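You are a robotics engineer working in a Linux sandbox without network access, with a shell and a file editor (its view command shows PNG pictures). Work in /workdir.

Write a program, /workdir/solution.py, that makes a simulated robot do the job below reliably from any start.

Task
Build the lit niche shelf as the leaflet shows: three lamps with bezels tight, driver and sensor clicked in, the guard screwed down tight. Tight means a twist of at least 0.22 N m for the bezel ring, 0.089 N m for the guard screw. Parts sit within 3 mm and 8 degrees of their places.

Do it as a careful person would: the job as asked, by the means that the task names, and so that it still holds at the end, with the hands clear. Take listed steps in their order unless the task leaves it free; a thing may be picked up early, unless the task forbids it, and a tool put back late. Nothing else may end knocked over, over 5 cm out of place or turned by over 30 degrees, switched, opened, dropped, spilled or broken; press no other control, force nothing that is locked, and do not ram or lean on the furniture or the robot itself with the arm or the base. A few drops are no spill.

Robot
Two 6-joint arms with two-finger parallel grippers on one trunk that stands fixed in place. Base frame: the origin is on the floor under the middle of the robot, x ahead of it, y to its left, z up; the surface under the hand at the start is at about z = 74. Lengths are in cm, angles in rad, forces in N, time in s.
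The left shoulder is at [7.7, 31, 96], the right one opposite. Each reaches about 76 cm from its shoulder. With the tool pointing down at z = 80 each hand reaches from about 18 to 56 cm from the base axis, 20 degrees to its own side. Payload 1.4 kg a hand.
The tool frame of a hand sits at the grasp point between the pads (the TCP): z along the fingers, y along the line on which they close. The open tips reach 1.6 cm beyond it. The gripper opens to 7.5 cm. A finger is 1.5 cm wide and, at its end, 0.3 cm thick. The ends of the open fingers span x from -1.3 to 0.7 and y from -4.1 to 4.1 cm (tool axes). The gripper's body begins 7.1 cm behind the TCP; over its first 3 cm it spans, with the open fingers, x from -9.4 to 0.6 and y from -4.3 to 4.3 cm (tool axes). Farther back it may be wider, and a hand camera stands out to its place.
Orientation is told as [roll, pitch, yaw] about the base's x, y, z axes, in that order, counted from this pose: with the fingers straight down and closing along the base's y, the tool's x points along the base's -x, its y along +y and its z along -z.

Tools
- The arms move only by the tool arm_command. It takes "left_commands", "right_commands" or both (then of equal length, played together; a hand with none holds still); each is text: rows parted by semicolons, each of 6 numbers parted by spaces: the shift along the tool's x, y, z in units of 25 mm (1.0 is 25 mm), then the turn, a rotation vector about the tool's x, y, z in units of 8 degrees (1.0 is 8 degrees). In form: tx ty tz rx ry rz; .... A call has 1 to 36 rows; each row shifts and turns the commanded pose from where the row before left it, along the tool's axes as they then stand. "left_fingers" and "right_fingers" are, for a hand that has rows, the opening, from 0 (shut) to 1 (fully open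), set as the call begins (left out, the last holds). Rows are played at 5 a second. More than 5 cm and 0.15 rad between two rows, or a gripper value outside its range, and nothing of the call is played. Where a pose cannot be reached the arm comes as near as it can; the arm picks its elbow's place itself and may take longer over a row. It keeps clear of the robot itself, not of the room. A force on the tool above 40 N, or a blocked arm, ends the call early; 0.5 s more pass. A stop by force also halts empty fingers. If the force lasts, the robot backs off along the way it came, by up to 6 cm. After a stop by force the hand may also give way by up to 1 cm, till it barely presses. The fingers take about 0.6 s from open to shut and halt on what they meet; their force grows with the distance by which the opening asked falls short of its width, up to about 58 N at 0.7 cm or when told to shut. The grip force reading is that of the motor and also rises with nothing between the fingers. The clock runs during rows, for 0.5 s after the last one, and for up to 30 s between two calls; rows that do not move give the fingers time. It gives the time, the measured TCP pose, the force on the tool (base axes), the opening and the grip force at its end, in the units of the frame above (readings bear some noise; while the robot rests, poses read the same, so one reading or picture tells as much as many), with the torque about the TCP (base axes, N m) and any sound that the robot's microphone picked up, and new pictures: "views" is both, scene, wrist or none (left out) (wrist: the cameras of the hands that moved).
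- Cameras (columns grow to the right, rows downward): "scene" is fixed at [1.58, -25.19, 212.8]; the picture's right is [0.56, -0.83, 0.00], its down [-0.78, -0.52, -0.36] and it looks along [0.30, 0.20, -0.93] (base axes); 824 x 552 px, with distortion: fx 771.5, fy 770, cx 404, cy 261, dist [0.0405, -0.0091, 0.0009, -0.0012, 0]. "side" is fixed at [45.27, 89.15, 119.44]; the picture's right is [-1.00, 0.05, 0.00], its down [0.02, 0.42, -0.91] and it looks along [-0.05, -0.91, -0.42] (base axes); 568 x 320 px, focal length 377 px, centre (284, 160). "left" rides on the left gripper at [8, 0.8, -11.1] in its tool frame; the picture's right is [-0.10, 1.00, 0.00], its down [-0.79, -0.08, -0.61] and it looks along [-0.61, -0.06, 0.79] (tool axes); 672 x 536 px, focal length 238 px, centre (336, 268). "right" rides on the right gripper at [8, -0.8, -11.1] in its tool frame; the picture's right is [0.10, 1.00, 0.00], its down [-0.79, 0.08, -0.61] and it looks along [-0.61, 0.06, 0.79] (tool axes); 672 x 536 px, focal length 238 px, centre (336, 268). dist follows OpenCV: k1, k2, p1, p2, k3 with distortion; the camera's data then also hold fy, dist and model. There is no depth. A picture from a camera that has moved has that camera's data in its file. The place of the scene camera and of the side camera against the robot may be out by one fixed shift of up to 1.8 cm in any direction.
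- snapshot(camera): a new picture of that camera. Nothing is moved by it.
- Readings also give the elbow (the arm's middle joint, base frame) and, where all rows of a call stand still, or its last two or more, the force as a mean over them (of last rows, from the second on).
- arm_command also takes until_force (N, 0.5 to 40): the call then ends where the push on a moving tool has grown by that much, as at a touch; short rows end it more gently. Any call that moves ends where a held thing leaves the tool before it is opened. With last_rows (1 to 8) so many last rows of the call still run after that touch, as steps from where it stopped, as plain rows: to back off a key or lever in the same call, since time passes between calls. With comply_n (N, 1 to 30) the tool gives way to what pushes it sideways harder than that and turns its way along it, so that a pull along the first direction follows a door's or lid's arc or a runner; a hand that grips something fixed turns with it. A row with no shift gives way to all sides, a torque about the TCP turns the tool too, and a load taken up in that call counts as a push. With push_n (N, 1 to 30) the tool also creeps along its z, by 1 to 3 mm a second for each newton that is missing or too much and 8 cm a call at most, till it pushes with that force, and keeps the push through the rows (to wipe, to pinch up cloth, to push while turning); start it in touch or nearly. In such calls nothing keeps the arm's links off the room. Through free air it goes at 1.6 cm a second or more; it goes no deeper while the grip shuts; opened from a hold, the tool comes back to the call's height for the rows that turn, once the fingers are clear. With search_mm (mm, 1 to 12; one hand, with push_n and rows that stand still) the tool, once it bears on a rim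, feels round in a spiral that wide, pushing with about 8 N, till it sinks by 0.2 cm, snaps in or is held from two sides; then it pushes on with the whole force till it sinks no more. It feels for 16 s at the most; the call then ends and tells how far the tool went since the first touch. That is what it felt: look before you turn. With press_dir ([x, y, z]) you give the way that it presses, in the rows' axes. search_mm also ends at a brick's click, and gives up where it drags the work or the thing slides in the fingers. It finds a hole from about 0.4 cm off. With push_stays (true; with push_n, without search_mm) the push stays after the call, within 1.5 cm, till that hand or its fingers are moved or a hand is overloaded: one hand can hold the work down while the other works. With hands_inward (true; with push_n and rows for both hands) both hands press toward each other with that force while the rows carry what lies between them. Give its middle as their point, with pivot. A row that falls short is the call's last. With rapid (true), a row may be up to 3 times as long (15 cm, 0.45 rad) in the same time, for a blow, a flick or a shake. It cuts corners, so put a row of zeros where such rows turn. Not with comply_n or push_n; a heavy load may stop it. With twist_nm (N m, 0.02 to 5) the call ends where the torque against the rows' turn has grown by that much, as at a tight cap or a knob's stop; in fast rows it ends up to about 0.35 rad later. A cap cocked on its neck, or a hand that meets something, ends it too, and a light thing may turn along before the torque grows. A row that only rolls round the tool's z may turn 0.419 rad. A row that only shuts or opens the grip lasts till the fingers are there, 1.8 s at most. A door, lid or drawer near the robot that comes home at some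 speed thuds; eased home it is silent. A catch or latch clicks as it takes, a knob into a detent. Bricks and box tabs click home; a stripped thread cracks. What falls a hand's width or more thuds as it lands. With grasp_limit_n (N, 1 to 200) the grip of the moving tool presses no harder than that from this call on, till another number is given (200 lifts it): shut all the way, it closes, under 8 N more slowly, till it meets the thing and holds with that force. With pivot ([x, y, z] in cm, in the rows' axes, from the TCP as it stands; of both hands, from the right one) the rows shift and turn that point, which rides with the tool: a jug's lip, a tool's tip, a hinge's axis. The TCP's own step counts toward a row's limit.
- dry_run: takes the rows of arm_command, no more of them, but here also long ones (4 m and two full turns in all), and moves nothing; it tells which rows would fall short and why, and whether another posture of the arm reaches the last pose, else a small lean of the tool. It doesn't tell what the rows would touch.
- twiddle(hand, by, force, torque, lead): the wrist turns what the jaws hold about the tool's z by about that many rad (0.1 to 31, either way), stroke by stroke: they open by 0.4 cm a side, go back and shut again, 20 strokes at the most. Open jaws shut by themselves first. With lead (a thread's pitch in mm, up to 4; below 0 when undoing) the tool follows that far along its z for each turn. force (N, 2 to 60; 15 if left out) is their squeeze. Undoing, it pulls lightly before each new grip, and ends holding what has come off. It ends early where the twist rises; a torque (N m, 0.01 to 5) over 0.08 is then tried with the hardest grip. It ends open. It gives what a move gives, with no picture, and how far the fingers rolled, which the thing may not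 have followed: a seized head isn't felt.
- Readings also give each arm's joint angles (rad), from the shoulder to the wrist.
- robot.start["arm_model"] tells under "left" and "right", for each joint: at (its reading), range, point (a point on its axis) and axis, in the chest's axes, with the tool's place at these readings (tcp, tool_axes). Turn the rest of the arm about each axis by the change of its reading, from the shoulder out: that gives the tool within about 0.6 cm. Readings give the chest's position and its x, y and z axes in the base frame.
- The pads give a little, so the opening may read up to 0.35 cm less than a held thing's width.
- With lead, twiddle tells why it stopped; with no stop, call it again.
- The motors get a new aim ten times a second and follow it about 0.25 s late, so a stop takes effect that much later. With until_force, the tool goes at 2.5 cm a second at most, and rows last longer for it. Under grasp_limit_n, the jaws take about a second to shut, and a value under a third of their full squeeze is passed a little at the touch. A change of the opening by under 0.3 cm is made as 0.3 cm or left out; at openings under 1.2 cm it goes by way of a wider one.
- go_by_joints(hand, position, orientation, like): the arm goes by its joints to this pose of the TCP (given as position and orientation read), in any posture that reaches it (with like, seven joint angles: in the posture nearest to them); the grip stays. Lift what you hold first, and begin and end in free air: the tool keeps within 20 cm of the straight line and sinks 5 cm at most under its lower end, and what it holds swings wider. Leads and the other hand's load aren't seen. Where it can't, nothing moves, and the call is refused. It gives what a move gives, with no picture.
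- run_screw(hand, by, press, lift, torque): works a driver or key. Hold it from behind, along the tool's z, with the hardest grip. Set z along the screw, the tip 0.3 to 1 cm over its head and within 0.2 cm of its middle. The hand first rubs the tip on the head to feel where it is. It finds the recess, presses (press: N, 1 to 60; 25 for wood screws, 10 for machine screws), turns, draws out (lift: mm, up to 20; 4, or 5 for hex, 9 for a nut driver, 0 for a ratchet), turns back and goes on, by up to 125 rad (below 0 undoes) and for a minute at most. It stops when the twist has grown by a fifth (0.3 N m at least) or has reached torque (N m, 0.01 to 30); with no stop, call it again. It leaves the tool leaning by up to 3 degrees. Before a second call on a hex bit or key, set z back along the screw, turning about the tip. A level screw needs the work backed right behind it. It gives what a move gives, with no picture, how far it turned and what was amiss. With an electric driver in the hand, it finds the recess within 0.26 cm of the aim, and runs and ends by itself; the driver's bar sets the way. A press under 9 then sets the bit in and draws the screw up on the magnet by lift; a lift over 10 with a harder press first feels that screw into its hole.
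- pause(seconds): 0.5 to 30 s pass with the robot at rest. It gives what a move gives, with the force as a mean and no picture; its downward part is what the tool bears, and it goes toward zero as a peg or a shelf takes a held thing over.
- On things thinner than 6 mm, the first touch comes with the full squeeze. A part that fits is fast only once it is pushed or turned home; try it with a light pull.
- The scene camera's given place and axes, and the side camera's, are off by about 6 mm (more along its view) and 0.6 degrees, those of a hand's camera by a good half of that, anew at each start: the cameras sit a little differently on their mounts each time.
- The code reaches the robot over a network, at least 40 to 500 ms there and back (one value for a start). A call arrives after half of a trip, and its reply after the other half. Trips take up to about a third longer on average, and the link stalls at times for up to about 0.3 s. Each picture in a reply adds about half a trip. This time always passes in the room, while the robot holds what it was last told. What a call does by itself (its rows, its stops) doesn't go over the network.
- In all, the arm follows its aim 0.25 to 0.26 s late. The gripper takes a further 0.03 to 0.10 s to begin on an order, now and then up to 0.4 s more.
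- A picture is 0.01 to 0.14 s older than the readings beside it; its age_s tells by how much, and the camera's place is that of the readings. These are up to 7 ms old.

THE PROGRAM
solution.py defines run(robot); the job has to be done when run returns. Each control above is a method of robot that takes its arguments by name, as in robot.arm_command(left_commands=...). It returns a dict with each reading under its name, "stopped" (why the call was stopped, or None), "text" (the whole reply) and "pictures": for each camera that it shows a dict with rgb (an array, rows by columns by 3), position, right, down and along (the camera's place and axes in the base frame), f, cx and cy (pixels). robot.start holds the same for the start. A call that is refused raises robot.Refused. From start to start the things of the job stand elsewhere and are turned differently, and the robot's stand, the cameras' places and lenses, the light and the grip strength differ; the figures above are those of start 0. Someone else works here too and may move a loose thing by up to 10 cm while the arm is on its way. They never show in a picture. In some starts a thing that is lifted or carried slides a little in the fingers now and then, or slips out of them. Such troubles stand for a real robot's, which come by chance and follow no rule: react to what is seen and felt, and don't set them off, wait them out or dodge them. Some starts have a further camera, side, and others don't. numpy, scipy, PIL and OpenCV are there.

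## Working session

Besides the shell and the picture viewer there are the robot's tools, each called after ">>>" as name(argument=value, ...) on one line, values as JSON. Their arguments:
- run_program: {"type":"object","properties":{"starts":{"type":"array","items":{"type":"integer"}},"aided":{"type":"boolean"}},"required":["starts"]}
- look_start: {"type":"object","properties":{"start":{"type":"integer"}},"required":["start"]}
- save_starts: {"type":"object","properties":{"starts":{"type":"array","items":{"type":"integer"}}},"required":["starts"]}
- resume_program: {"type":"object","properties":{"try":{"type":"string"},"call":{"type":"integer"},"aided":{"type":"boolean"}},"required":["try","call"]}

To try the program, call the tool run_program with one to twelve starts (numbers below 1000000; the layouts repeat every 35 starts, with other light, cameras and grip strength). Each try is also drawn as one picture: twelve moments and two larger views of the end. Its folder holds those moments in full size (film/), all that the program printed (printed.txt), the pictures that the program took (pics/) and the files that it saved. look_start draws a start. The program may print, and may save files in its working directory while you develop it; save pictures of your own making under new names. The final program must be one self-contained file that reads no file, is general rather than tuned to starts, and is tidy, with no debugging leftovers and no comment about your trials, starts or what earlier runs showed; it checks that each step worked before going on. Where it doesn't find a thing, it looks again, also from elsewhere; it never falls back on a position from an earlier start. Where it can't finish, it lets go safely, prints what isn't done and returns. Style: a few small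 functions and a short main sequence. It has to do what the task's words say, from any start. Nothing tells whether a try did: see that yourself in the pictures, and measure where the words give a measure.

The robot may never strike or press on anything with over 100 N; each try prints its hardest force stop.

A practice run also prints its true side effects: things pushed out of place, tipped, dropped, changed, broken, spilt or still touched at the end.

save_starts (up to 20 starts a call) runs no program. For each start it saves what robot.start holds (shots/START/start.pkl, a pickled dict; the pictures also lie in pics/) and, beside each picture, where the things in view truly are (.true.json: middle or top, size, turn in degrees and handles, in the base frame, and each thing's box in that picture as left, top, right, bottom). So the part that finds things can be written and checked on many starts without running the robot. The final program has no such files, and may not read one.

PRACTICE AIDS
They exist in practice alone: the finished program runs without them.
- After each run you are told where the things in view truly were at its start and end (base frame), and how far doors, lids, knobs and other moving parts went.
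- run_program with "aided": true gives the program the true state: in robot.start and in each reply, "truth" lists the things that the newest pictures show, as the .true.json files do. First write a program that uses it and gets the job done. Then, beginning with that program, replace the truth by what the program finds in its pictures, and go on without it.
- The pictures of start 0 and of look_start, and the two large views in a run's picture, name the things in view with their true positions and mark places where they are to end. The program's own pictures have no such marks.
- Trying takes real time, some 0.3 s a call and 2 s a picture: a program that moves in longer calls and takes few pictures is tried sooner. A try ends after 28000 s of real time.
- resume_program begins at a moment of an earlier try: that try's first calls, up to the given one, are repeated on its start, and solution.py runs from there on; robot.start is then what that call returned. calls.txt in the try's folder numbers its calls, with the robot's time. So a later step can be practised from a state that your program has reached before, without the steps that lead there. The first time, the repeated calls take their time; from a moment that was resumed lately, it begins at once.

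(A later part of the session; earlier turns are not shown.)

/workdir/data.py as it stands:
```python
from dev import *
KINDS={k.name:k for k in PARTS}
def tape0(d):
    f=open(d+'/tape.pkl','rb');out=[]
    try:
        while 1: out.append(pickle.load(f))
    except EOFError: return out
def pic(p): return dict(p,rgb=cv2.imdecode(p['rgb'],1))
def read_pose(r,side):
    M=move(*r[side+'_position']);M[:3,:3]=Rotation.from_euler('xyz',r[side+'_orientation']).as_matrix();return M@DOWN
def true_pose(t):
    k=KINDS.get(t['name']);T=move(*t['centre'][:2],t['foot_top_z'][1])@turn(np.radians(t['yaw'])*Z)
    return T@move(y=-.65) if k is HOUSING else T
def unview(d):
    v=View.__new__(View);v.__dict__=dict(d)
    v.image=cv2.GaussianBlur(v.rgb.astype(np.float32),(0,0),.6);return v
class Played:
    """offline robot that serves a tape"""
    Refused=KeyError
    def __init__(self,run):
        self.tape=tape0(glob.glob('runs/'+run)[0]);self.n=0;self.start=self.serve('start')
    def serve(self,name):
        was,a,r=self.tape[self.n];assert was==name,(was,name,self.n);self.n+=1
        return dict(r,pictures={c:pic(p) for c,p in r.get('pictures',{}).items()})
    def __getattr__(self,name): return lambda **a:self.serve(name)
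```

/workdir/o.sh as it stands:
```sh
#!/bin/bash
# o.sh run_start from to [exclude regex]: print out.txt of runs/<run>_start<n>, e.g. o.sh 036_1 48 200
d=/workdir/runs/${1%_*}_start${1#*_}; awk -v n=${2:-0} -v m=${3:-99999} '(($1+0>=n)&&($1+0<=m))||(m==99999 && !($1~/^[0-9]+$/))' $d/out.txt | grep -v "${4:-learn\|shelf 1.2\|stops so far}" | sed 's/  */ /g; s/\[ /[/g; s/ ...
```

```bash
cd /workdir && ./o.sh 047_9 74 185 'learn\|shelf 1.2\|stops so far\|rehearse'; cat src/c_models* | sed -n 1,232p
```

```text
 74 track lamp housing 0.8 [0. -0.1 -0.1] tilt 0.0
 74 check lamp housing [0.2 -0.3 0.] -0.5694166682356183 [-0.1 0. -0.5]
 74 ===== cycle 0 new 219
 79 examine light module left [62.3 24.8 75.2] 0.95 [0. 0. -0.] tilt 0.0
 79 plan light module [62.3 24.8 76.4] tilt 0.0 left direct 3.6 best 3.6 take 0.8 hand tilt 24.0 None
 81 track light module 0.94 [0.1 0.1 -0.1] tilt 0.0
 83 track light module 0.82 [0. -0.2 -0.] tilt 0.0
 84 lowered [1.1 0.9 4.3 0.1 -0.3 0.2]
 87 shut 4.05 28.9
 90 load True 0.83 57 [1.4 0.3 -5.7 -0.2 0.8 -1.2]
 94 load False 0.94 65 [0.5 0.1 -0.7 0.1 -0.3 -0.5]
 95 off seat [-0.9 -1.5 5.7] [-0. 0.1 -0.2]
 97 load False 0.87 60 [0. 0. -0.1 0.1 -0.1 -0.1]
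 97 off seat [-0.7 -2.4 6.2] [0.6 0.3 -0.8]
 101 load False 0.91 63 [0.1 0. -0.2 -0.1 -0.1 -0.1]
 102 off seat [0.4 1.2 10.8] [-0.1 -0.3 -0.3]
 104 load False 0.93 63 [-0. -0.1 -0.1 0.2 -0.1 0.1]
 104 off seat [0.4 0.8 10.9] [-0.4 -0.6 -0.9]
 106 load False 0.91 62 [0. -0. -0. -0. -0.1 -0.1]
 107 off seat [-0.8 0.1 6.6] [0.1 0.3 0.2]
 109 load False 0.88 61 [-0.1 0.1 0. -0.1 -0.1 -0.1]
 109 off seat [-0.9 -1.7 6.1] [0.3 -0.4 -0.6]
 112 load False 0.93 63 [-0.1 -0.1 0.2 0.1 0. 0.1]
 113 off seat [1. 2.9 10.3] [-0.1 -0.1 0.1]
 115 load False 0.91 63 [-0.1 0.1 0. 0. -0.1 -0.2]
 115 off seat [2.1 1.8 10.6] [-0.5 -1.2 -0.5]
 119 load False 0.96 66 [-0. -0. 0.1 0.1 0. 0.1]
 120 off seat [-2. 3.3 9.6] [-0. -0. 0.1]
 122 load False 0.94 65 [-0. 0.1 -0. -0.1 -0.1 -0.1]
 122 off seat [-2.5 2.7 10.1] [0.1 -1.1 -0.8]
 126 load False 0.96 66 [-0.1 -0. 0.1 0.1 0. 0.]
 127 off seat [2.3 -0.7 10.3] [0.1 -0.1 0.2]
 129 load False 0.93 64 [0.1 0. -0.1 -0.2 -0.1 -0.1]
 129 off seat [2.7 -0.7 10.7] [-0.4 -0.7 -0.4]
 129 TROUBLE the light module does not go in
 140 scene shelf 0.8658536585365854
 143 examine light module left [48.2 15.4 75.4] 0.99 [0.4 -0.1 -0.3] tilt 0.0
 146 track lamp housing 0.81 [0. 0.1 0.1] tilt 0.0
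 146 check lamp housing [0.4 0.5 0.] 0.8188233065364159 [-0.4 -0.4 1.2]
 146 plan light module [48.6 15.3 76.3] tilt 0.0 left direct 0.1 best 0.1 take 0.0 hand tilt 0.0 None
 148 track light module 0.99 [0.1 0.1 -0.] tilt 0.0
 149 ! 444.1 left ['heard: thud']
 151 track light module 0.06 [-0.1 0.3 -0.2] tilt 0.0
 151 TROUBLE the light module is not where it was
 157 scene shelf 0.8414634146341463
 160 examine light module left [48.7 15.4 75.] 0.25 [-1.1 -1.3 1.3] tilt 48.0
 162 examine light module left [47.6 50.8 76.1] 0.98 [-0.1 -0.1 -0.1] tilt 0.0
 165 track lamp housing 0.75 [-0. 0.1 0.1] tilt 0.0
 165 check lamp housing [0.5 0.5 0.] 1.3794043199105488 [-0.2 -0.1 1.]
 165 plan light module [47.5 50.6 77.2] tilt 0.0 left direct 0.2 best 0.2 take 0.2 hand tilt 0.0 None
 167 track light module 0.99 [-0.1 0.1 0.1] tilt 0.0
 170 track light module 0.93 [0. -0.1 0.] tilt 0.0
 171 lowered [0.4 1. 0.8 0.2 -0.4 0.2]
 173 shut 4.08 30.1
 176 load False 0.94 67 [-0.5 -0.1 -1.1 0. -0.5 0.4]
 179 load False 0.96 68 [0.4 0.1 -0.6 -0.1 -0.3 0.]
 180 off seat [1.3 1.5 4.3] [-0.2 -0. 0.4]
 181 load False 0.99 70 [0.2 -0. -0.2 0.1 0.1 0.]
 181 off seat [0.6 0. 4.7] [-0.1 -0. 0.2]
 185 track light module 0.93 [0. 0. 0.] tilt 0.0
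 185 check light module [0.4 0.2 0.] 0.37776991121091896 [0. -0.1 1.3]
 185 ===== cycle 1 old 535
 185 plan light module [38.1 20.5 78.9] tilt 0.0 left direct 0.0 best 0.0 take 0.0 hand tilt 0.0 None


# ---------------------------------------------------------------- shapes of the gripper and the shelf

CAMERA = {"left": pose_of([8.04, 0.785, -11.13, -0.496, -0.548, 1.601]),
          "right": pose_of([8.04, -0.785, -11.13, -0.533, -0.484, 1.415])}
FINGER_INSIDE = np.array([[0.45, 0.02, 1.55], [-0.55, 0.02, 1.51], [-0.87, 0.02, 1.27], [-1.11, 0.02, 0.92],
                          [-1.61, 0.03, 0.33], [-2.13, 0.04, -0.24], [-2.9, 0.09, -1.08], [-3.66, 0.15, -1.89],
                          [-4.43, 0.2, -2.74]])
FINGER_OUTSIDE = np.array([[0.52, 0.3, 1.34], [0.52, 0.43, 0.69], [0.53, 0.55, 0.0], [0.55, 0.69, -0.81],
                           [0.55, 0.83, -1.39], [0.58, 1.04, -1.93], [0.59, 1.43, -2.86], [0.58, 1.93, -4.04],
                           [0.55, 2.24, -4.71], [0.47, 2.5, -5.41]])
FINGER_ROOT = np.array([[0.5, 2.6, -7.0], [0.5, 0.3, -7.0], [-7.0, 0.3, -5.5]])


def on_finger(points, width, sign):
    return (np.asarray(points) + width / 2 * Y) * [1, sign, 1]


def hand_points(width):
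    """Points on the fingers, the gripper's body and its camera."""
    sides = ((1.55, -0.55, 0.3), (1.0, -1.05, 0.4), (0.2, -1.7, 0.55), (-1.1, -2.9, 0.8), (-2.0, -3.7, 1.1),
             (-2.8, -4.4, 1.4), (-4.1, -5.7, 2.0), (-5.5, -7, 2.5))
    finger = [p for z, x, y in sides for p in ([0.53, y, z], [x, 0.25, z], [0.53, 0, z])]
    finger += [[x, y, -5.3] for x in (-9.4, -8.2) for y in (0, 1.3, 2.6)]
    body = [[x, y, -7.1] for x in (-9.4, -4.4, 0.6) for y in (-4.3, 0, 4.3)]
    camera = [[x, y, z] for x, z in ((10.8, -12.1), (9.1, -10.2), (6.6, -10.2)) for y in (-2.2, 0, 2.2)]
    return np.vstack([on_finger(finger, width, 1), on_finger(finger, width, -1), body, camera])


def fingertips():
    """Points close together on the ends of the shut fingers."""
    outlines = [np.r_[on_finger(FINGER_INSIDE[:7] + 0.25 * Y, 0, sign)[::-1], on_finger(FINGER_OUTSIDE[:6], 0, sign)] for sign in (-1, 1)]
    return np.vstack([np.linspace(a, b, 5) for outline in outlines for a, b in zip(outline, outline[1:])])


def finger_edges(width):
    rows = []
    for sign in (-1, 1):
        for outline, across in ((FINGER_INSIDE, -Y), (FINGER_OUTSIDE, Y)):
            p = on_finger(outline, width, sign)
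            rows += [line(a, b, sign * across, LIGHTER, 0.2) for a, b in zip(p, p[1:])]
        rows.append(line(*on_finger([[0.51, 0.05, 1.55], [0.51, 0.25, 1.55]], width, sign), X + Z, LIGHTER, 0.07))
    return np.vstack(rows)


LAMPS = [np.array([x, -4.2, 0]) for x in (-9.6, 0, 9.6)]
KEY = np.array([0, 3.7, 0])
POCKET = np.array([-3.2, 4.8, 0])
SCREW_HOLES = [POCKET + 7.3 * s * X for s in (-1, 1)]
SENSOR_HOLE = np.array([10.8, 4.8, 0])
SHELF_TOP = TABLE + 2.8
# The white channels on the shelf, the housings' lugs and the holes in the guard's tabs: middle and half sides.
SHELF_MARKS = ([((0.6, 1.5, 0), 10.4, 0.2), ((0, 2.3, 0), 0.2, 0.8), ((10.8, 2.8, 0), 0.2, 1.3)]
               + [(c + 5 * Y, 0.2, 0.8) for c in LAMPS] + [(c + [0, 3.5, 0.2], 0.65, 0.75) for c in LAMPS]
               + [(c + 0.1 * Z, 0.27, 0.27) for c in SCREW_HOLES])


def shelf_edges():
    rows = [arc(c, 2.635, LIGHTER) for c in LAMPS] + [arc(c + KEY, 0.315, LIGHTER, 8) for c in LAMPS]
    rows += [arc(c, 0.21, LIGHTER, 8) for c in SCREW_HOLES] + [arc(SENSOR_HOLE, 0.81, LIGHTER, 16)]
    rows += [rectangle(POCKET, 5.535, 1.84, LIGHTER), rectangle([0, 0, 0], 15, 8.5, BLUER - 0.7 * X, 1.0, 0.5)]
    for s in (-1, 1):
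        h = 0.155 * s
        rows += [line([a, 1.5 + h, 0], [b, 1.5 + h, 0], s * Y, -BLUER) for a, b in ((-9.2, -0.5), (0.5, 9.1))]
        rows += [line([x + h, a, 0], [x + h, b, 0], s * X, -BLUER, 0.3) for x, a, b in
                 ((-9.6, 0.1, 1.2), (0, 0.1, 1.2), (0, 1.8, 2.8), (9.6, 0.1, 1.2), (10.8, 1.8, 3.7))]
    return np.vstack(rows)


SHELF_EDGES = shelf_edges()


# ---------------------------------------------------------------- shapes of the parts; each has its top at z = 0

def housing_edges(eye):
    tab = [line([0.6 * s, 3.0, -1], [0.6 * s, 4.1, -1], s * X, -PALER, 0.14) for s in (-1, 1)]
    tab.append(line([-0.45, 4.2, -1], [0.45, 4.2, -1], Y, -PALER, 0.14))
    flange = arc([0, 0, -1], 2.88, -PALER, 48, PI / 2 + 0.25, 2.5 * PI - 0.25)
    return np.vstack([arc([0, 0, 0], 2.115, LIGHTER, 44), unhidden(np.vstack([flange] + tab), eye, move(), 0, 2.6)])


def module_edges(eye):
    if eye[2] < 0.25 * norm(eye):
        return drum(eye, 2.09, 0, -1.7, -BLUER, 80)
    marks = [rectangle([1.412 * s, 0, 0.01], 0.3, 0.11, LIGHTER, 0.12, 0.05) for s in (-1, 1)]
    return np.vstack([arc([0, 0, 0], 2.092, -PALER, 44), arc([0, 0, 0.03], 0.875, BLUER, 24)] + marks)


def diffuser_edges(eye):
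    return arc([0, 0, 0], 2.41, -PALER, 64)


def bezel_edges(eye):
    facing = np.arctan2(eye[1], eye[0])
    return np.vstack([drum(eye, 2.815, 0, -2.28, LIGHTER, 60), arc([0, 0, 0], 2.03, -LIGHTER, 16, facing - 1, facing + 1)])


def sensor_edges(eye):
    if eye[2] > 0:
        return np.vstack([arc([0, 0, -0.06], 1.07, -PALER, 28), arc([0, 0, 0.02], 0.375, -BLUER + X, 20)])
    flange = unhidden(arc([0, 0, -1.0], 1.05, -PALER, 28), eye, move(z=-1.0), 0, 0.85, 1.2)
    return np.r_[flange, arc([0, 0, -2.2], 0.76, -LIGHTER, 24)]


def driver_edges(eye):
    outline = rectangle([0, 0, 0], 5.49, 1.81, -PALER)
    wall = ((eye - outline[:, :3]) * outline[:, 6:9]).sum(1)
    outline[wall > 1.8, 9:] -= LIGHTER
    outline[(wall > 0) & (wall <= 1.8), 2] = -3.2   # of a side that shows as a narrow strip, the lower edge stands out
    return np.vstack([outline, rectangle([3.785, 0, 0], 0.8, 0.4, BLUER, 0.15, 0.08)])


def guard_edges(eye):
    top = rectangle([0, 0, 0], 5.85, 2.12, -PALER)
    top = top[abs(top[:, 1]) > 1.1]
    wall = ((eye - top[:, :3]) * top[:, 6:9]).sum(1) > 2
    foot = placed(move(z=-1.3), top[wall])
    top[wall, 9:], foot[:, 9:] = -LIGHTER, LIGHTER
    rows = [top, foot]
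    for s in (-1, 1):
        rows += [line([x + 0.12 * s, -1.1, 0], [x + 0.12 * s, 1.1, 0], s * X, LIGHTER, 0.7) for x in span(4, 0.8)]
        rows += [line([x - 0.05, 1.3 * s, 0], [x + 0.05, 1.3 * s, 0], s * Y, LIGHTER) for x in span(4, 0.8)]
        tab = [line([6.1 * s, y, -1.15], [8.1 * s, y, -1.15], y / 0.95 * Y, -PALER, 0.3) for y in (-0.95, 0.95)]
        tab.append(line([8.2 * s, -0.8, -1.15], [8.2 * s, 0.8, -1.15], s * X, -PALER, 0.25))
        rows.append(unhidden(np.vstack(tab), eye, move(), (5.85, 2.15), 0.1))
    return np.vstack(rows)


def head_edges(eye):
    return arc([0, 0, -0.14], 0.39, -LIGHTER, 24)


# Colours as lightness and blueness over the table's wood, then how far each may be off.
BLACK, METAL, GREY = (-1.0, 0.33, 0.45, 0.17), (0.0, 0.31, 0.45, 0.12), (-0.25, 0.37, 0.25, 0.12)
WHITE, CREAM, YELLOW = (0.36, 0.3, 0.22, 0.12), (0.36, 0.15, 0.16, 0.07), (0.2, -0.85, 0.3, 0.6)
SENSOR_TOP, PALE = (0.3, 0.4, 0.35, 0.3), (0.15, 0.27, 0.45, 0.13)
TABLE_WOOD, SHADED, ORANGE = (-0.05, 0.0, 0.22, 0.12), (-0.4, 0.02, 0.6, 0.17), (-0.15, -0.22, 0.4, 0.14)


@dataclass(eq=False)
class Kind:
    """A kind of part. Seen from above it is a rectangle of half sides `half`, grown by `radius`."""
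    name: str
    radius: float
    height: float
    looks: list             # colours, each with the distances from the rectangle between which it shows
    edges: object
    width: float            # between the pads
    depth: float            # how far the fingers reach down its sides
    seats: list = ()        # where its top belongs on the shelf
    entry: float = 0.0      # how far over its seat it meets the rim of its hole
    short: float = 0.0      # how far over its seat it stays till it is pressed or turned home
    ways: int = 0           # in how many turns it fits; 0 for all
    half: tuple = (0, 0)
    handles: tuple = ((0, 0),)
    weight: float = 0.0
    leans: float = 0.0      # how far it may lean where it lies
    lying: float = 0.0      # its tilt when it lies on its side, if it is apt to
    profile: tuple = ()     # radius and depth of rings round it, unless it is as wide all the way down

    def outline(self):
        a = np.arange(16) * PI / 8 + 0.01
        out = np.c_[np.cos(a), np.sin(a)]
        rings = self.profile or ((self.radius, 0), (self.radius, self.height))
        return np.vstack([np.c_[r * out + np.sign(out) * self.half, 0 * a - depth] for r, depth in rings])

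    def resting(self, R, point):
        """The pose in which it rests on a point when it is turned like this."""
        middle = carry(R, -self.height / 2 * Z)
        return move(*point - np.r_[middle[:2], carry(R, self.outline())[:, 2].min()]) @ R

    def on_side(self, n, tilt=None):
        return [turn(a * Z) @ turn((self.lying if tilt is None else tilt) * Y) for a in np.arange(n) * 2 * PI / n]


def over(points, height):
    return [move(*point + height * Z) for point in points]


SHELF = Kind("shelf", 0.5, 2.8, [(ORANGE, 0, 0.3)], lambda eye: SHELF_EDGES, 4.68, 1.0,
             ways=1, half=(14.5, 8), handles=((0.1, 0.7),), weight=8.0)
HOUSING = Kind("lamp housing", 2.9, 2.6, [(BLACK, 0, 1.4), (METAL, 2.2, 2.6)], housing_edges, 4.86, 0.5,
               over(LAMPS, 1.2), 1.4, ways=1, leans=0.35)
MODULE = Kind("light module", 2.1, 2.4, [(YELLOW, 0, 0.6), (WHITE, 1.2, 1.8)], module_edges, 4.1, 0.75,
              over(LAMPS, 2.1), 1.5, ways=2, leans=0.8)
DIFFUSER = Kind("diffuser", 2.45, 1.2, [(CREAM, 0, 2.2)], diffuser_edges, 4.76, 0.8, over(LAMPS, 2.4), 0.9,
                leans=0.3)
BEZEL = Kind("bezel ring", 2.85, 2.3, [(BLACK, 2.0, 2.7), (SHADED, 3.6, 4.2)], bezel_edges, 5.62, 1.2,
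             over(LAMPS, 2.7), 2.0, 0.45, leans=0.3)
SENSOR = Kind("touch sensor", 1.1, 2.2, [(SENSOR_TOP, 0, 0.9), (SHADED, 1.6, 2.1), (SHADED, 1.6, 2.1)], sensor_edges,
              2.1, 0.55, over([SENSOR_HOLE], 1.0), 1.2, 0.25, leans=0.3, lying=1.45,
              profile=((1.1, 0), (1.1, 1.0), (0.76, 2.2)))
DRIVER = Kind("plug-in driver", 0.3, 3.2, [(WHITE, 0, 0.2)], driver_edges, 3.55, 0.8, over([POCKET], 1.0), 2.2, 0.25,
              ways=1, half=(5.2, 1.5), handles=((2.0, 0), (0, 0)), leans=0.4)
GUARD = Kind("driver guard", 0.3, 1.3, [(GREY, 0, 0.2)], guard_edges, 4.25, 0.95, over([POCKET], 1.3), 1.0,
             ways=2, half=(5.55, 1.85), handles=((0, 0), (3, 0), (-3, 0)), leans=0.3)
SCREW = Kind("guard screw", 0.4, 1.75, [], head_edges, 0.8, 0.33, over(SCREW_HOLES, 0.67), 1.25, 1.0, lying=1.39,
             profile=((0.2, 0), (0.4, 0.14), (0.4, 0.52), (0.2, 0.52), (0.2, 1.6), (0.1, 1.75)))
PARTS = [HOUSING, MODULE, DIFFUSER, BEZEL, SENSOR, DRIVER, GUARD, SCREW]


@dataclass(eq=False)
class Part:
    kind: Kind
    pose: np.ndarray
    sightings: list = field(default_factory=list)   # lines of sight through its top, as pairs of points
    turned: float = 0.0                             # how far it has been screwed in
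    fast: bool = False                              # whether it has clicked in or is tight

    @property
    def middle(self):
        return carry(self.pose, -self.kind.height / 2 * Z)

    @property
    def lies(self):
        return abs(self.pose[2, 2]) < 0.6

    @property
    def upset(self):
        """Whether it is a module that has fallen on its rim or its face."""
        return self.kind is MODULE and self.pose[2, 2] < 0.4

    @property
    def depth(self):
        """How far the fingers reach down its sides."""
        return self.kind.depth + self.upset * (0.5 + 1.4 * self.lies)

    def distance(self, points):
        """How far these points lie outside it, seen from above."""
        centre = move(*self.middle) @ turn(yaw_of(self.pose) * Z)
        return np.maximum(gap(centre, self.kind.half, points) - self.kind.radius, 0)
```

```bash
cd /workdir && cat t102.py; python3 t102.py 047_start12 'light module,lamp housing' 209 218 2>&1 | cut -c1-260 | head -30; cat src/h_plan*
```

```text
# t102.py run name from to : true places of things with that name, whenever they change
from data import *
import sys
run,name=sys.argv[1:3]; tp=tape0('runs/'+run); lo,hi=(int(a) for a in sys.argv[3:5]); seen=[]
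for i,(n,a,r) in enumerate(tp):
    if not lo<=i<=hi: continue
    for t in r.get('truth') or []:
        if any(k in t['name'] for k in name.split(',')):
            c=np.array(t['centre'])
            if not any(k==t['name'] and norm(c-s)<0.12 for k,s in seen):
                seen.append((t['name'],c)); print(i,r.get('time_s'),t['name'],c,{k:v for k,v in t.items() if k not in('name','centre','box','boxes','handles')})
209 522.1 lamp housing [41.7 10.3 76.7] {'size': [5.8, 7.1, 2.6], 'yaw': 89.0, 'tilt': 0, 'foot_top_z': [75.4, 78.0]}
209 522.1 light module [54.3 50.  76.1] {'size': [4.2, 4.2, 2.4], 'yaw': -98.0, 'tilt': 18, 'foot_top_z': [74.3, 77.9]}
209 522.1 lamp housing [42.5 41.  76.2] {'size': [5.8, 7.1, 2.6], 'yaw': -90.0, 'tilt': 0, 'foot_top_z': [74.9, 77.5]}
209 522.1 light module [42.1 10.5 80.1] {'size': [4.2, 4.2, 2.4], 'yaw': -91.0, 'tilt': 6, 'foot_top_z': [78.7, 81.5]}
209 522.1 lamp housing [42.5 32.  76.2] {'size': [5.8, 7.1, 2.6], 'yaw': -90.0, 'tilt': 0, 'foot_top_z': [74.9, 77.5]}
209 522.1 light module [52.2 32.  76.2] {'size': [4.2, 4.2, 2.4], 'yaw': -90.0, 'tilt': 0, 'foot_top_z': [75.0, 77.4]}
210 524.9 light module [42.  10.6 80. ] {'size': [4.2, 4.2, 2.4], 'yaw': -91.0, 'tilt': 6, 'foot_top_z': [78.5, 81.4]}
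212 529.7 light module [42.  10.4 78.5] {'size': [4.2, 4.2, 2.4], 'yaw': -91.0, 'tilt': 6, 'foot_top_z': [77.1, 79.9]}
215 533.0 light module [42.5 10.3 78.3] {'size': [4.2, 4.2, 2.4], 'yaw': -91.0, 'tilt': 16, 'foot_top_z': [76.5, 80.0]}


# ---------------------------------------------------------------- choosing grasps and places

def same(part, other, roughly):
    """Whether these two are one thing. What the scene camera shows is known only roughly."""
    if roughly and part.kind is other.kind and other.distance(part.middle) == 0:
        return True
    return norm(part.middle - other.middle) < 0.5 + 0.5 * other.kind.radius


class Ground:
    """How high things stand on the table, one part left out. Their sides slope, to keep the hand off them."""
    SLOPE = 1.6

    def __init__(self, rig, without=None):
        loose = [part for part in rig.likely() if rig.surface(part.middle) < SHELF_TOP]
        parts, clutter = loose + rig.on_shelf(), rig.clutter.copy()
        for part in parts + [without] * bool(without):
            clutter[part.distance(GRID) < (0.5 if part.kind is SCREW else 2.2)] = 0
        clutter = cv2.morphologyEx(clutter, cv2.MORPH_OPEN, disc(0.5)) | (GRID[..., 0] < 12)
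        things = [(TRAY_TOP + 3.5, cv2.distanceTransform(1 - clutter, cv2.DIST_L2, 3) * CELL)]
        for T, holders in zip(rig.trays, HOLDERS):
            things.append((TRAY_TOP, gap(T, TRAY, GRID)))
            things += [(TRAY_TOP + at[2], np.maximum(gap(T @ move(*at), half, GRID) - r, 0)) for at, half, r in holders]
        things += [(carry(part.pose, part.kind.outline())[:, 2].max(), part.distance(GRID)) for part in parts
                   if without is None or not same(part, without, part in loose)]
        self.height = np.max([np.maximum(top - self.SLOPE * away, TABLE) for top, away in things], 0).astype(np.float32)
        self.floor = np.where(np.minimum(*[gap(T, TRAY, GRID) for T in rig.trays]) == 0, TRAY_TOP, TABLE)
        flat = rig.bare | (without.distance(GRID) < 1.5 if without else False)
        self.room = sum(cv2.distanceTransform((flat & (self.floor == z) & (abs(self.height - z) < 0.01)).astype(np.uint8),
                                              cv2.DIST_L2, 3) for z in (TABLE, TRAY_TOP)) * CELL
        self.near_trays = (GRID[..., 1] < rig.trays[0][1, 3] + 19) & (GRID[..., 1] > rig.trays[1][1, 3] - 19)

    def under(self, points):
        return np.maximum(sample(self.height, cells(points)), TABLE)

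    def free_places(self, kind, near, most=16):
        """Bare points of the table and the trays with room for a part and the fingers, those next to `near` first."""
        good = (self.room > kind.radius + max(kind.half) + 1.5) & (abs(FROM_SHOULDER - 35) < 12) & (GRID[..., 0] > 20)
        scores = good * self.near_trays / (1 + norm(GRID - near[:2])) / (1 + pin_costs(kind, self.floor))
        return [np.r_[GRID[at], self.floor[at]] for at in peaks(scores, 5 / CELL, 0, most)]


def pin_costs(kind, heights):
    """A module's pins may stick in the table's top, so it is rather put down on a tray."""
    return 8 * (kind is MODULE) * (np.asarray(heights) < TRAY_TOP - 0.4)


def lowest(kind, poses):
    return carry_all(np.reshape(poses, (-1, 4, 4)), kind.outline())[..., 2].min(1)


def opening(kind):
    return min(kind.width + 1.7, OPEN)


def grasps(part):
    """Poses of the tool in the frame of a part."""
    kind = part.kind
    yaws = [0, PI] if any(kind.half) else np.arange(24) * PI / 12
    pitches = np.radians(np.arange(-132, 228, 6) if kind.lying else np.arange(-36, 49, 6))
    holds = [hand_at([*handle, -kind.depth], yaw, pitch) @ inv(pad_point(kind, pitch))
             for handle in kind.handles for yaw in yaws for pitch in pitches]
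    if part.upset:
        holds += [hand_at(-0.95 * Z, yaw, pitch) @ move(0.1, 0, -1.1) for yaw in yaws for pitch in np.radians(np.arange(54, 320, 6))]
    if kind is SCREW:  # taken askew, it turns between the fingers; that will do to bring it to a better place
        side = inv(kind.resting(turn(kind.lying * Y), 0 * Z))
        holds += [side @ hand_at([0.15, 0, 0.3], yaw, pitch) @ inv(pad_point(kind, pitch))
                  for yaw in yaws if abs(np.sin(yaw)) > 0.4 for pitch in np.radians([-15, 0, 15, 30, 42, 48])]
    return np.array(holds)


def pad_point(kind, pitch):
    """The place between the pads that goes to a part's grasping depth."""
    return move(0.12, 0, 1.3) if kind.lying else move(np.clip(1.5 * pitch, -0.5, 0.5), 0, 1.55)


def likes(kind, T):
    """All poses in which a part is the same as in this one."""
    n = kind.ways or 24
    return np.array([T @ turn(2 * PI * k / n * Z) for k in range(n)])


def costs(arm, ground, poses, width, steep=0.5):
    """How bad these poses of the tool are: for their tilt, the joints' limits and what the hand would touch."""
    cost = np.full(poses.shape[:-2], np.inf)
    ok = PI - tilt_of(poses) < max(0.92, 2 * steep - 0.1)
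    margins = arm.margins(raised(poses[ok], 1.5)) - [0, 0, 0.08, 0, 0, 0, 0]
    ok[ok] = margins.min(-1) > 0.03
    if ok.any():
        margins, poses = margins[margins.min(-1) > 0.03], poses[ok]
        hand = hand_points(width)
        points, spare = carry_all(poses, hand), np.minimum(0.05 * norm(hand[:, ::2] - [0, 1.55]), 0.5) - 0.13
        deep = np.maximum((ground.under(points) - points[..., 2] + spare).max(-1), 0)
        cost[ok] = (((PI - tilt_of(poses)) / steep) ** 2 + (poses[:, 2, 1] / 0.3) ** 2
                    + 3 * np.exp(-margins / 0.13).sum(-1) + np.where(deep < 1.2, (deep / 0.2) ** 2, np.inf))
    return cost


def fitting_costs(rig, arm, ground, poses, kind):
    """The same for poses at a seat, where the camera should be over the shelf, and straight over a screw."""
    if kind is SCREW:
        aslant = np.arccos(poses[..., 2, :3] @ [0.54, 0, -0.84])
        return costs(arm, ground, raised(poses, -0.3), 1.5) + np.where(aslant < 0.17, (aslant / 0.15) ** 2, np.inf)
    blind = gap(rig.shelf, (11, 4.5), carry_all(poses, np.array([[6.0, 0, 0]]))[..., 0, :])
    return costs(arm, ground, poses, opening(kind), 0.25) + (blind / 5) ** 2 * (kind is not SHELF)


def rests(kind, point, upset=False):
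    """Poses in which a part may be put down at a point. From some of these tilts it falls on its side or its feet."""
    tilts = [0.7, 1.75] if upset else {SCREW: [kind.lying], SENSOR: [0, kind.lying, 1.85, PI]}.get(kind, [0])
    return [kind.resting(R, point) for tilt in tilts for R in kind.on_side(12, tilt)]


def plan(rig, part, seat):
    """The arm and the grasp for a part, where to put it down if it can't go straight to its seat, and the grasp's cost.

    `seat` is in the base frame; with None the part only goes out of the way.
    """
    kind, ground, width = part.kind, Ground(rig, part), opening(part.kind)
    if not kind.ways or part.upset:     # its x is taken to point downhill, or else away from the robot
        way = -Z if abs(part.pose[2, 2]) < 0.99 else np.r_[part.middle[:2] - rig.nearest(part.middle).shoulder, 0]
        way = way @ part.pose[:3, :3]
        part.pose = part.pose @ turn(np.arctan2(way[1], way[0]) * Z)
    holds = grasps(part)
    hands = part.pose @ holds
    again = sum(6 * (norm((hands - T)[:, :3, :3].reshape(-1, 9)) < 0.6) * (norm((hands - T)[:, :3, 3]) < 1.5) for T in rig.misses)
    askew = 3 * (abs(holds[:, 2, 1]) > 0.1)
    aslant = np.where((kind is SCREW) & (abs(hands[:, 2, 1]) > 0.15), np.inf, 0)     # both fingers have to touch down
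    take = np.array([costs(arm, ground, hands, width) + again + askew + aslant for arm in rig.arms])
    give = np.zeros_like(take)
    if seat is not None:
        ends = likes(kind, raised(seat, kind.short))[:, None] @ holds
        give = np.array([fitting_costs(rig, arm, ground, ends, kind).min(0) for arm in rig.arms])
    total, stages = (take + give + (np.inf if seat is None or part.upset else 0))[:, None], [None]
    if total.min() > 6 + 3 * (kind is SCREW) and kind is not SHELF:
        near = np.array([30, 50 * np.sign(part.pose[1, 3])]) if seat is None else rig.shelf[:2, 3]
        stages += [T for point in ground.free_places(kind, near) for T in rests(kind, point, part.upset)]
    if len(stages) > 1:
        put, ahead = np.array([costs(arm, ground, np.array(stages[1:])[:, None] @ holds, width) for arm in rig.arms]), give
        put += pin_costs(kind, lowest(kind, stages[1:]))[:, None]
        for _ in range(3):
            later = (put + (ahead + askew)[:, None]).min((0, 2))[:, None] + 4
            ahead = np.minimum(give, (put + later).min(1))
        total = np.concatenate([total, take[:, None] + put + later], 1)
    a, s, g = np.unravel_index(np.argmin(total), total.shape)
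    trace("plan", kind.name, part.pose[:3, 3], "tilt", np.degrees(tilt_of(part.pose)).round(), rig.arms[a].side, "direct",
          total[:, 0].min().round(1), "best", total.min().round(1), "take", take[a, g].round(1), "hand tilt",
          np.degrees(PI - tilt_of(part.pose @ holds[g])).round(), None if s == 0 else (stages[s][:3, 3], np.degrees(tilt_of(stages[s])).round()))
    if np.isinf(total.min()) or take[a, g] > 16:
        raise Unreachable(f"no hand can take the {kind.name} where it lies")
    return rig.arms[a], holds[g], stages[s], take[a, g]
```

```bash
cd /workdir && cat src/d_arm*
```

```text
# ---------------------------------------------------------------- one arm

OPEN = 7.5
HARDEST = 200
CLEAR = 81.3
STIFFNESS = np.array([80.0, 80.0, 80.0, 10.0, 10.0, 10.0])
BACKLASH = np.array([1.7, 0, 0, 0, 0, 0.5]) / 1000
RUN_IN = np.outer([4, 4, 3.2, 2.4, 1.8, 1.3, 0.9, 0.6, 0.3, 0], [-6, -10, -12, 10, -8, -6]) / 1000
MOST_BIAS = np.repeat([0.7, 0.02], 3)
# An arm's errors: the zeros of its six joints, then a shift and a tilt of the whole arm.
USUAL_ERRORS = np.array([0, 0.005, 0, 0, 0, 0, 0, 0, 0.3, 0, -0.012])
ERROR_SPREAD = np.array([0.012, 0.009, 0.009, 0.05, 0.035, 0.05, 3, 3, 3, 0.006, 0.006])


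class Arm:
    """An arm with soft joints. `q` are its joints as read, `aim` as commanded, `pose` is where the tool truly is."""

    def __init__(self, robot, side):
        self.robot, self.side, self.sign = robot, side, SIDES[side]
        self.shoulder = np.array([6.0, 30 * self.sign])
        self.mount = CAMERA[side]
        self.set_errors(USUAL_ERRORS)
        self.q, self.play, self.bias = None, np.zeros(6), np.zeros(6)
        self.load = None        # what it holds, as a part whose pose is in the tool's frame
        self.origin = None      # the pose of the tool at which that was taken
        self.weight = 0.0
        self.parked = self.clicked = False
        self.read(robot.start)
        self.aim = self.q

    def set_errors(self, errors):
        middle = move(42, 20 * self.sign, 82)
        self.offset, self.frame = errors[:6], middle @ pose_of(np.r_[errors[6:], 0]) @ inv(middle)

    def first_doubt(self):
        """The covariance of its errors, which leave the tool within a centimetre or so in front of the robot."""
        sure = np.diag(1 / ERROR_SPREAD ** 2)
        for x, y in ((30, 10), (48, 10), (48, 35), (30, 45)):
            J = 100 * jacobian(inverse(hand_at([x, y * self.sign, 82], 0), self.sign), self.sign)[:3]
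            J = np.c_[J, np.eye(3), np.cross([X, Y], [x - 42, (y - 20) * self.sign, 0]).T]
            sure += J.T @ J / 0.7 ** 2
        return np.linalg.inv(sure)

    def read(self, reply):
        tool = move(*reply[self.side + "_position"])
        tool[:3, :3] = Rotation.from_euler("xyz", reply[self.side + "_orientation"]).as_matrix()
        q = inverse(tool @ DOWN, self.sign)
        if self.q is not None:
            self.play = np.clip(self.play + self.q - q, -BACKLASH, BACKLASH)
        self.q, self.reply = q, reply
        self.width, self.squeeze = reply[self.side + "_width"], reply[self.side + "_grasp_force"]

    def slack(self, q):
        """What the true joint angles have over the readings: zero errors and sag."""
        s, e, w, r = np.moveaxis(q[..., 1:5], -1, 0)
        reach = UPPER_ARM * np.sin(s) - FOREARM[0] * np.sin(-s - e) - FOREARM[2] * np.cos(s + e)
        return self.offset + np.stack([0 * s, 0.00026 * (reach - 33), 0 * s, 0.011 * np.sin(s + e + w),
                                       0.0107 * np.cos(r), 0 * s], -1)

    @property
    def joints(self):
        return self.q + self.slack(self.q) + self.play

    @property
    def pose(self):
        return self.frame @ forward(self.joints, self.sign)

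    @property
    def holds(self):
        return self.load is not None and self.width > 0.7 * self.load.kind.width - 0.35

    def margins(self, poses):
        """The angle that each joint has left at these poses, then the hand's room from the body (dm)."""
        q = inverse(inv(self.frame) @ poses, self.sign)
        both = np.array([q - self.slack(q), inverse(poses, self.sign)])
        room = (body_clearance(forward(both[0], self.sign)) - 0.7) / 10
        return np.concatenate([np.minimum(both - LOW, HIGH - both).min(0), room[..., None]], -1)

    def within_reach(self, T, margin=0.13):
        """The pose, shifted as far as is needed to leave elbow and wrist this angle and to clear the body."""
        back = np.r_[self.shoulder - T[:2, 3], 0] / norm(self.shoulder - T[:2, 3])
        while self.margins(T)[2:4].min() < margin and norm(self.shoulder - T[:2, 3]) > 20:
            T = move(*0.2 * back) @ T
        while self.margins(T)[6] < margin and T[0, 3] < 36:
            T = move(0.2, 0, 0.1) @ T
        return T

    def aim_at(self, T, push=0.0):
        """The joint command that brings the tool to a pose, where it then pushes down with this many N."""
        T = self.within_reach(move(*self.bias[:3]) @ swung(T, self.bias[3:]), 0.02)
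        true = inverse(inv(self.frame) @ T, self.sign)
        bend = jacobian(true, self.sign)[2] * (self.weight - push) / STIFFNESS
        return np.clip(true - self.slack(true) + bend, LOW + 0.005, HIGH - 0.005)

    def send(self, aims, width=None, rest=0, **options):
        """Command these joint angles one after the other."""
        rows = []
        for aim in aims:
            n = int(abs(aim - self.aim).max() / 0.25) + 1
            while True:
                poses = [forward(q, self.sign) for q in np.linspace(self.aim, aim, n + 1)]
                steps = np.array([step_of(inv(a) @ b) for a, b in zip(poses, poses[1:])])
                excess = max(norm(steps[:, :3]).max() / 4, norm(steps[:, 3:]).max() / 0.14)
                if excess <= 1:
                    break
                n = int(n * excess) + 1
            rows += list(steps)
            self.aim = aim
        self.run_rows(rows + [np.zeros(6)] * rest, width, **options)

    def call(self, control, **arguments):
        try:
            self.read(control(**arguments))
        except self.robot.Refused as refusal:
            self.aim = self.q
            raise Stopped(f"a move of the {self.side} arm was refused") from refusal

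    def run_rows(self, rows, width=None, **options):
        self.parked = False
        if width is not None:
            options[self.side + "_fingers"] = float(np.clip(width / OPEN, 0, 1))
        rows = [" ".join(f"{v:.6f}" for v in row / np.repeat([2.5, np.radians(8)], 3)) for row in rows]
        for first in range(0, len(rows), 36):
            self.call(self.robot.arm_command, **{self.side + "_commands": ";".join(rows[first:first + 36])}, **options)
            trace("send", self)
            self.clicked |= "snap" in self.reply["text"] or "click" in self.reply["text"]
            if self.reply["stopped"] or "out of reach" in self.reply["text"]:
                self.aim = self.q
                raise Stopped(f"the {self.side} arm was stopped: {self.reply['stopped'] or 'out of reach'}")

    def straight(self, goal, step=2.0, **options):
        here = self.pose
        whole = step_of(inv(here) @ goal)
        n = int(max(norm(whole[:3]) / step, norm(whole[3:]) / 0.1)) + 1
        self.send([self.aim_at(between(here, goal, t)) for t in np.arange(1, n + 1) / n], **options)

    def aloft(self, T):
        """The pose, raised till the hand and its load clear all that stands on the table."""
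        points = hand_points(self.width)
        if self.load:
            points = np.r_[points, carry(self.load.pose, self.load.kind.outline())]
        return self.within_reach(raised(T, max(0, CLEAR - carry(T, points)[:, 2].min())))

    def travel(self, goal, **options):
        """Go up, across and down."""
        if self.margins(self.within_reach(goal, 0.02)).min() < -0.06:
            raise Unreachable(f"the {self.side} arm can't reach where it should go")
        here = self.pose
        whole = step_of(inv(here) @ goal)
        if norm(whole[3:]) < 0.1 and norm((goal - here)[:2, 3]) < 2.5 and goal[2, 3] > here[2, 3] - 1:
            return self.straight(goal, **options)
        ends = [inverse(self.aloft(T), self.sign) for T in (here, goal)]
        path = [self.aloft(forward(q, self.sign)) for q in np.linspace(*ends, int(abs(ends[1] - ends[0]).max() / 0.11) + 2)]
        path = [path[0]] * int(path[0][2, 3] > here[2, 3] + 1) + path + [path[-1]] * int(path[-1][2, 3] > goal[2, 3] + 1)
        self.bias = self.bias / 2
        self.send([self.aim_at(T) for T in path + [goal]], **options)

    def lower(self, goal, last=0.0):
        """Come down on a pose, the last cm in a straight line; gives the tool's miss.

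        All joints run in the same way each time, so that their friction always holds them back alike.
        """
        top, here = raised(goal, last), self.pose
        path = [self.aim_at(raised(here, top[2, 3] + 1 - here[2, 3]))] * int(here[2, 3] < top[2, 3] - 0.3)
        path += list(np.clip(self.aim_at(top) + RUN_IN, LOW + 0.005, HIGH - 0.005))
        path += [self.aim_at(raised(goal, z)) for z in np.linspace(last, 0, int(np.ceil(last / 0.3)) + 1)[1:]]
        self.send(path, rest=1)
        pose = self.pose
        return np.r_[(pose - goal)[:3, 3], goal[:3, :3] @ step_of(inv(goal) @ pose)[3:]]

    def rehearse(self, goal, within=0.07, tries=3):
        """Come down in free air, to learn by how much the tool misses."""
        for k in range(tries):
            miss = self.lower(goal)
            trace("rehearse", miss * [10, 10, 10, 57, 57, 57])
            good = norm(miss[:3] * [1, 1, 0.4]) < within
            self.bias = np.clip(self.bias - miss * np.repeat([0.85, 0.6], 3) / (1 + 0.7 * k + good), -MOST_BIAS, MOST_BIAS)
            if good:
                break

    def feel(self, T, over):
        """By how much the hand is held up when it comes down on a pose."""
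        self.travel(raised(T, over + 1))
        self.rehearse(raised(T, over + 0.4), within=0.12, tries=2)
        return self.lower(raised(T, -0.5), over + 0.9)[2] - 0.5

    def press(self, force, at=None, rest=1, **options):
        self.send([self.aim_at(self.pose if at is None else at, force)], rest=rest, **options)

    def open(self, width):
        self.send([], width=width, rest=2)

    def shut(self, force):
        """Close the fingers gently, then squeeze with this many N. The hardest grip is to be had only in one go."""
        if force == HARDEST:
            return self.send([], width=0, rest=5, grasp_limit_n=force)
        self.send([], width=0, rest=4, grasp_limit_n=min(force, 12))
        for more in (0, 3, -3):
            if self.squeeze > 0.8 * force or self.width < 0.3:
                break
            self.send([], width=0, rest=2, grasp_limit_n=force + more)

    def jump(self, goal):
        """Go to a pose by the joints, which also makes the commanded pose known again after a stop."""
        self.bias = np.zeros(6)
        aim = self.aim_at(goal)
        told = forward(aim, self.sign)
        angles = Rotation.from_matrix((told @ DOWN)[:3, :3]).as_euler("xyz")
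        self.call(self.robot.go_by_joints, hand=self.side, position=told[:3, 3].tolist(), orientation=angles.tolist())
        self.aim = self.q if self.reply["stopped"] else aim

    def park(self):
        """Go out of the scene camera's way."""
        if not self.parked:
            goal = hand_at([22, 50 * self.sign, 92], 0.8 * self.sign)
            if self.pose[2, 3] < 90:
                self.travel(raised(goal, -1))
            self.jump(goal)
            self.parked = True

    def viewpoint(self, point, swing=0.0, height=6.0):
        """A pose from which the hand's camera sees this point well."""
        way = point[:2] - self.shoulder
        tilt = np.clip((norm(way) - 40) / 36, 0, 0.65)
        return self.within_reach(hand_at(point + height * Z, np.arctan2(way[1], way[0]) + swing, tilt), 0.2)

    def look(self):
        self.send([], rest=1, views="wrist")
        view = View(self.reply["pictures"][self.side], self.pose @ self.mount)
        for sign in (-1, 1):
            for part in (np.r_[FINGER_INSIDE[:6], FINGER_OUTSIDE[:5]],
                         np.r_[FINGER_INSIDE[4:], FINGER_OUTSIDE[4:], FINGER_ROOT]):
                view.hide(carry(self.pose, on_finger(part, self.width, sign)))
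        view.hide(carry(self.pose, [[x, y, -6.2] for x in (0.3, -40) for y in (-7, 7)] + [[6, y, -14] for y in (-7, 7)]))
        return view

    def outline(self):
        """Sets of points whose hulls cover the arm."""
        frames, cube = links(self.joints, self.sign), shifted(move(), *[(-4.5, 4.5)] * 3)[:, :3, 3]
        limbs = [np.r_[frames[a][:3, 3] + cube, frames[b][:3, 3] + cube] for a, b in ((0, 2), (2, 3), (3, 5))]
        return limbs + [carry(self.pose, [[x, y, z] for x, z in ((1, 2), (-10, -6), (11, -10), (0, -18)) for y in (-5.5, 5.5)])]

    def calibrate_camera(self, picture):
        """Find how the camera sits on the hand, from the outline of the fingers."""
        view, edges = View(picture, CAMERA[self.side]), finger_edges(self.width)
        poses = shifted(move(), span(0.9, 0.1), span(0.9, 0.1), span(0.6, 0.3))
        start = poses[np.argmax(edge_scores(view, edges[::2], poses))]
        fit = Fit(view, lambda eye: edges, move(), [0.3] * 3 + [0.005] * 3, (5, 3, 2, 2, 2), start)
        trace("camera", self.side, fit.share, step_of(fit.pose))
        if fit.share > 0.75:
            self.mount = inv(fit.pose) @ CAMERA[self.side]
        return fit.share > 0.75
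```

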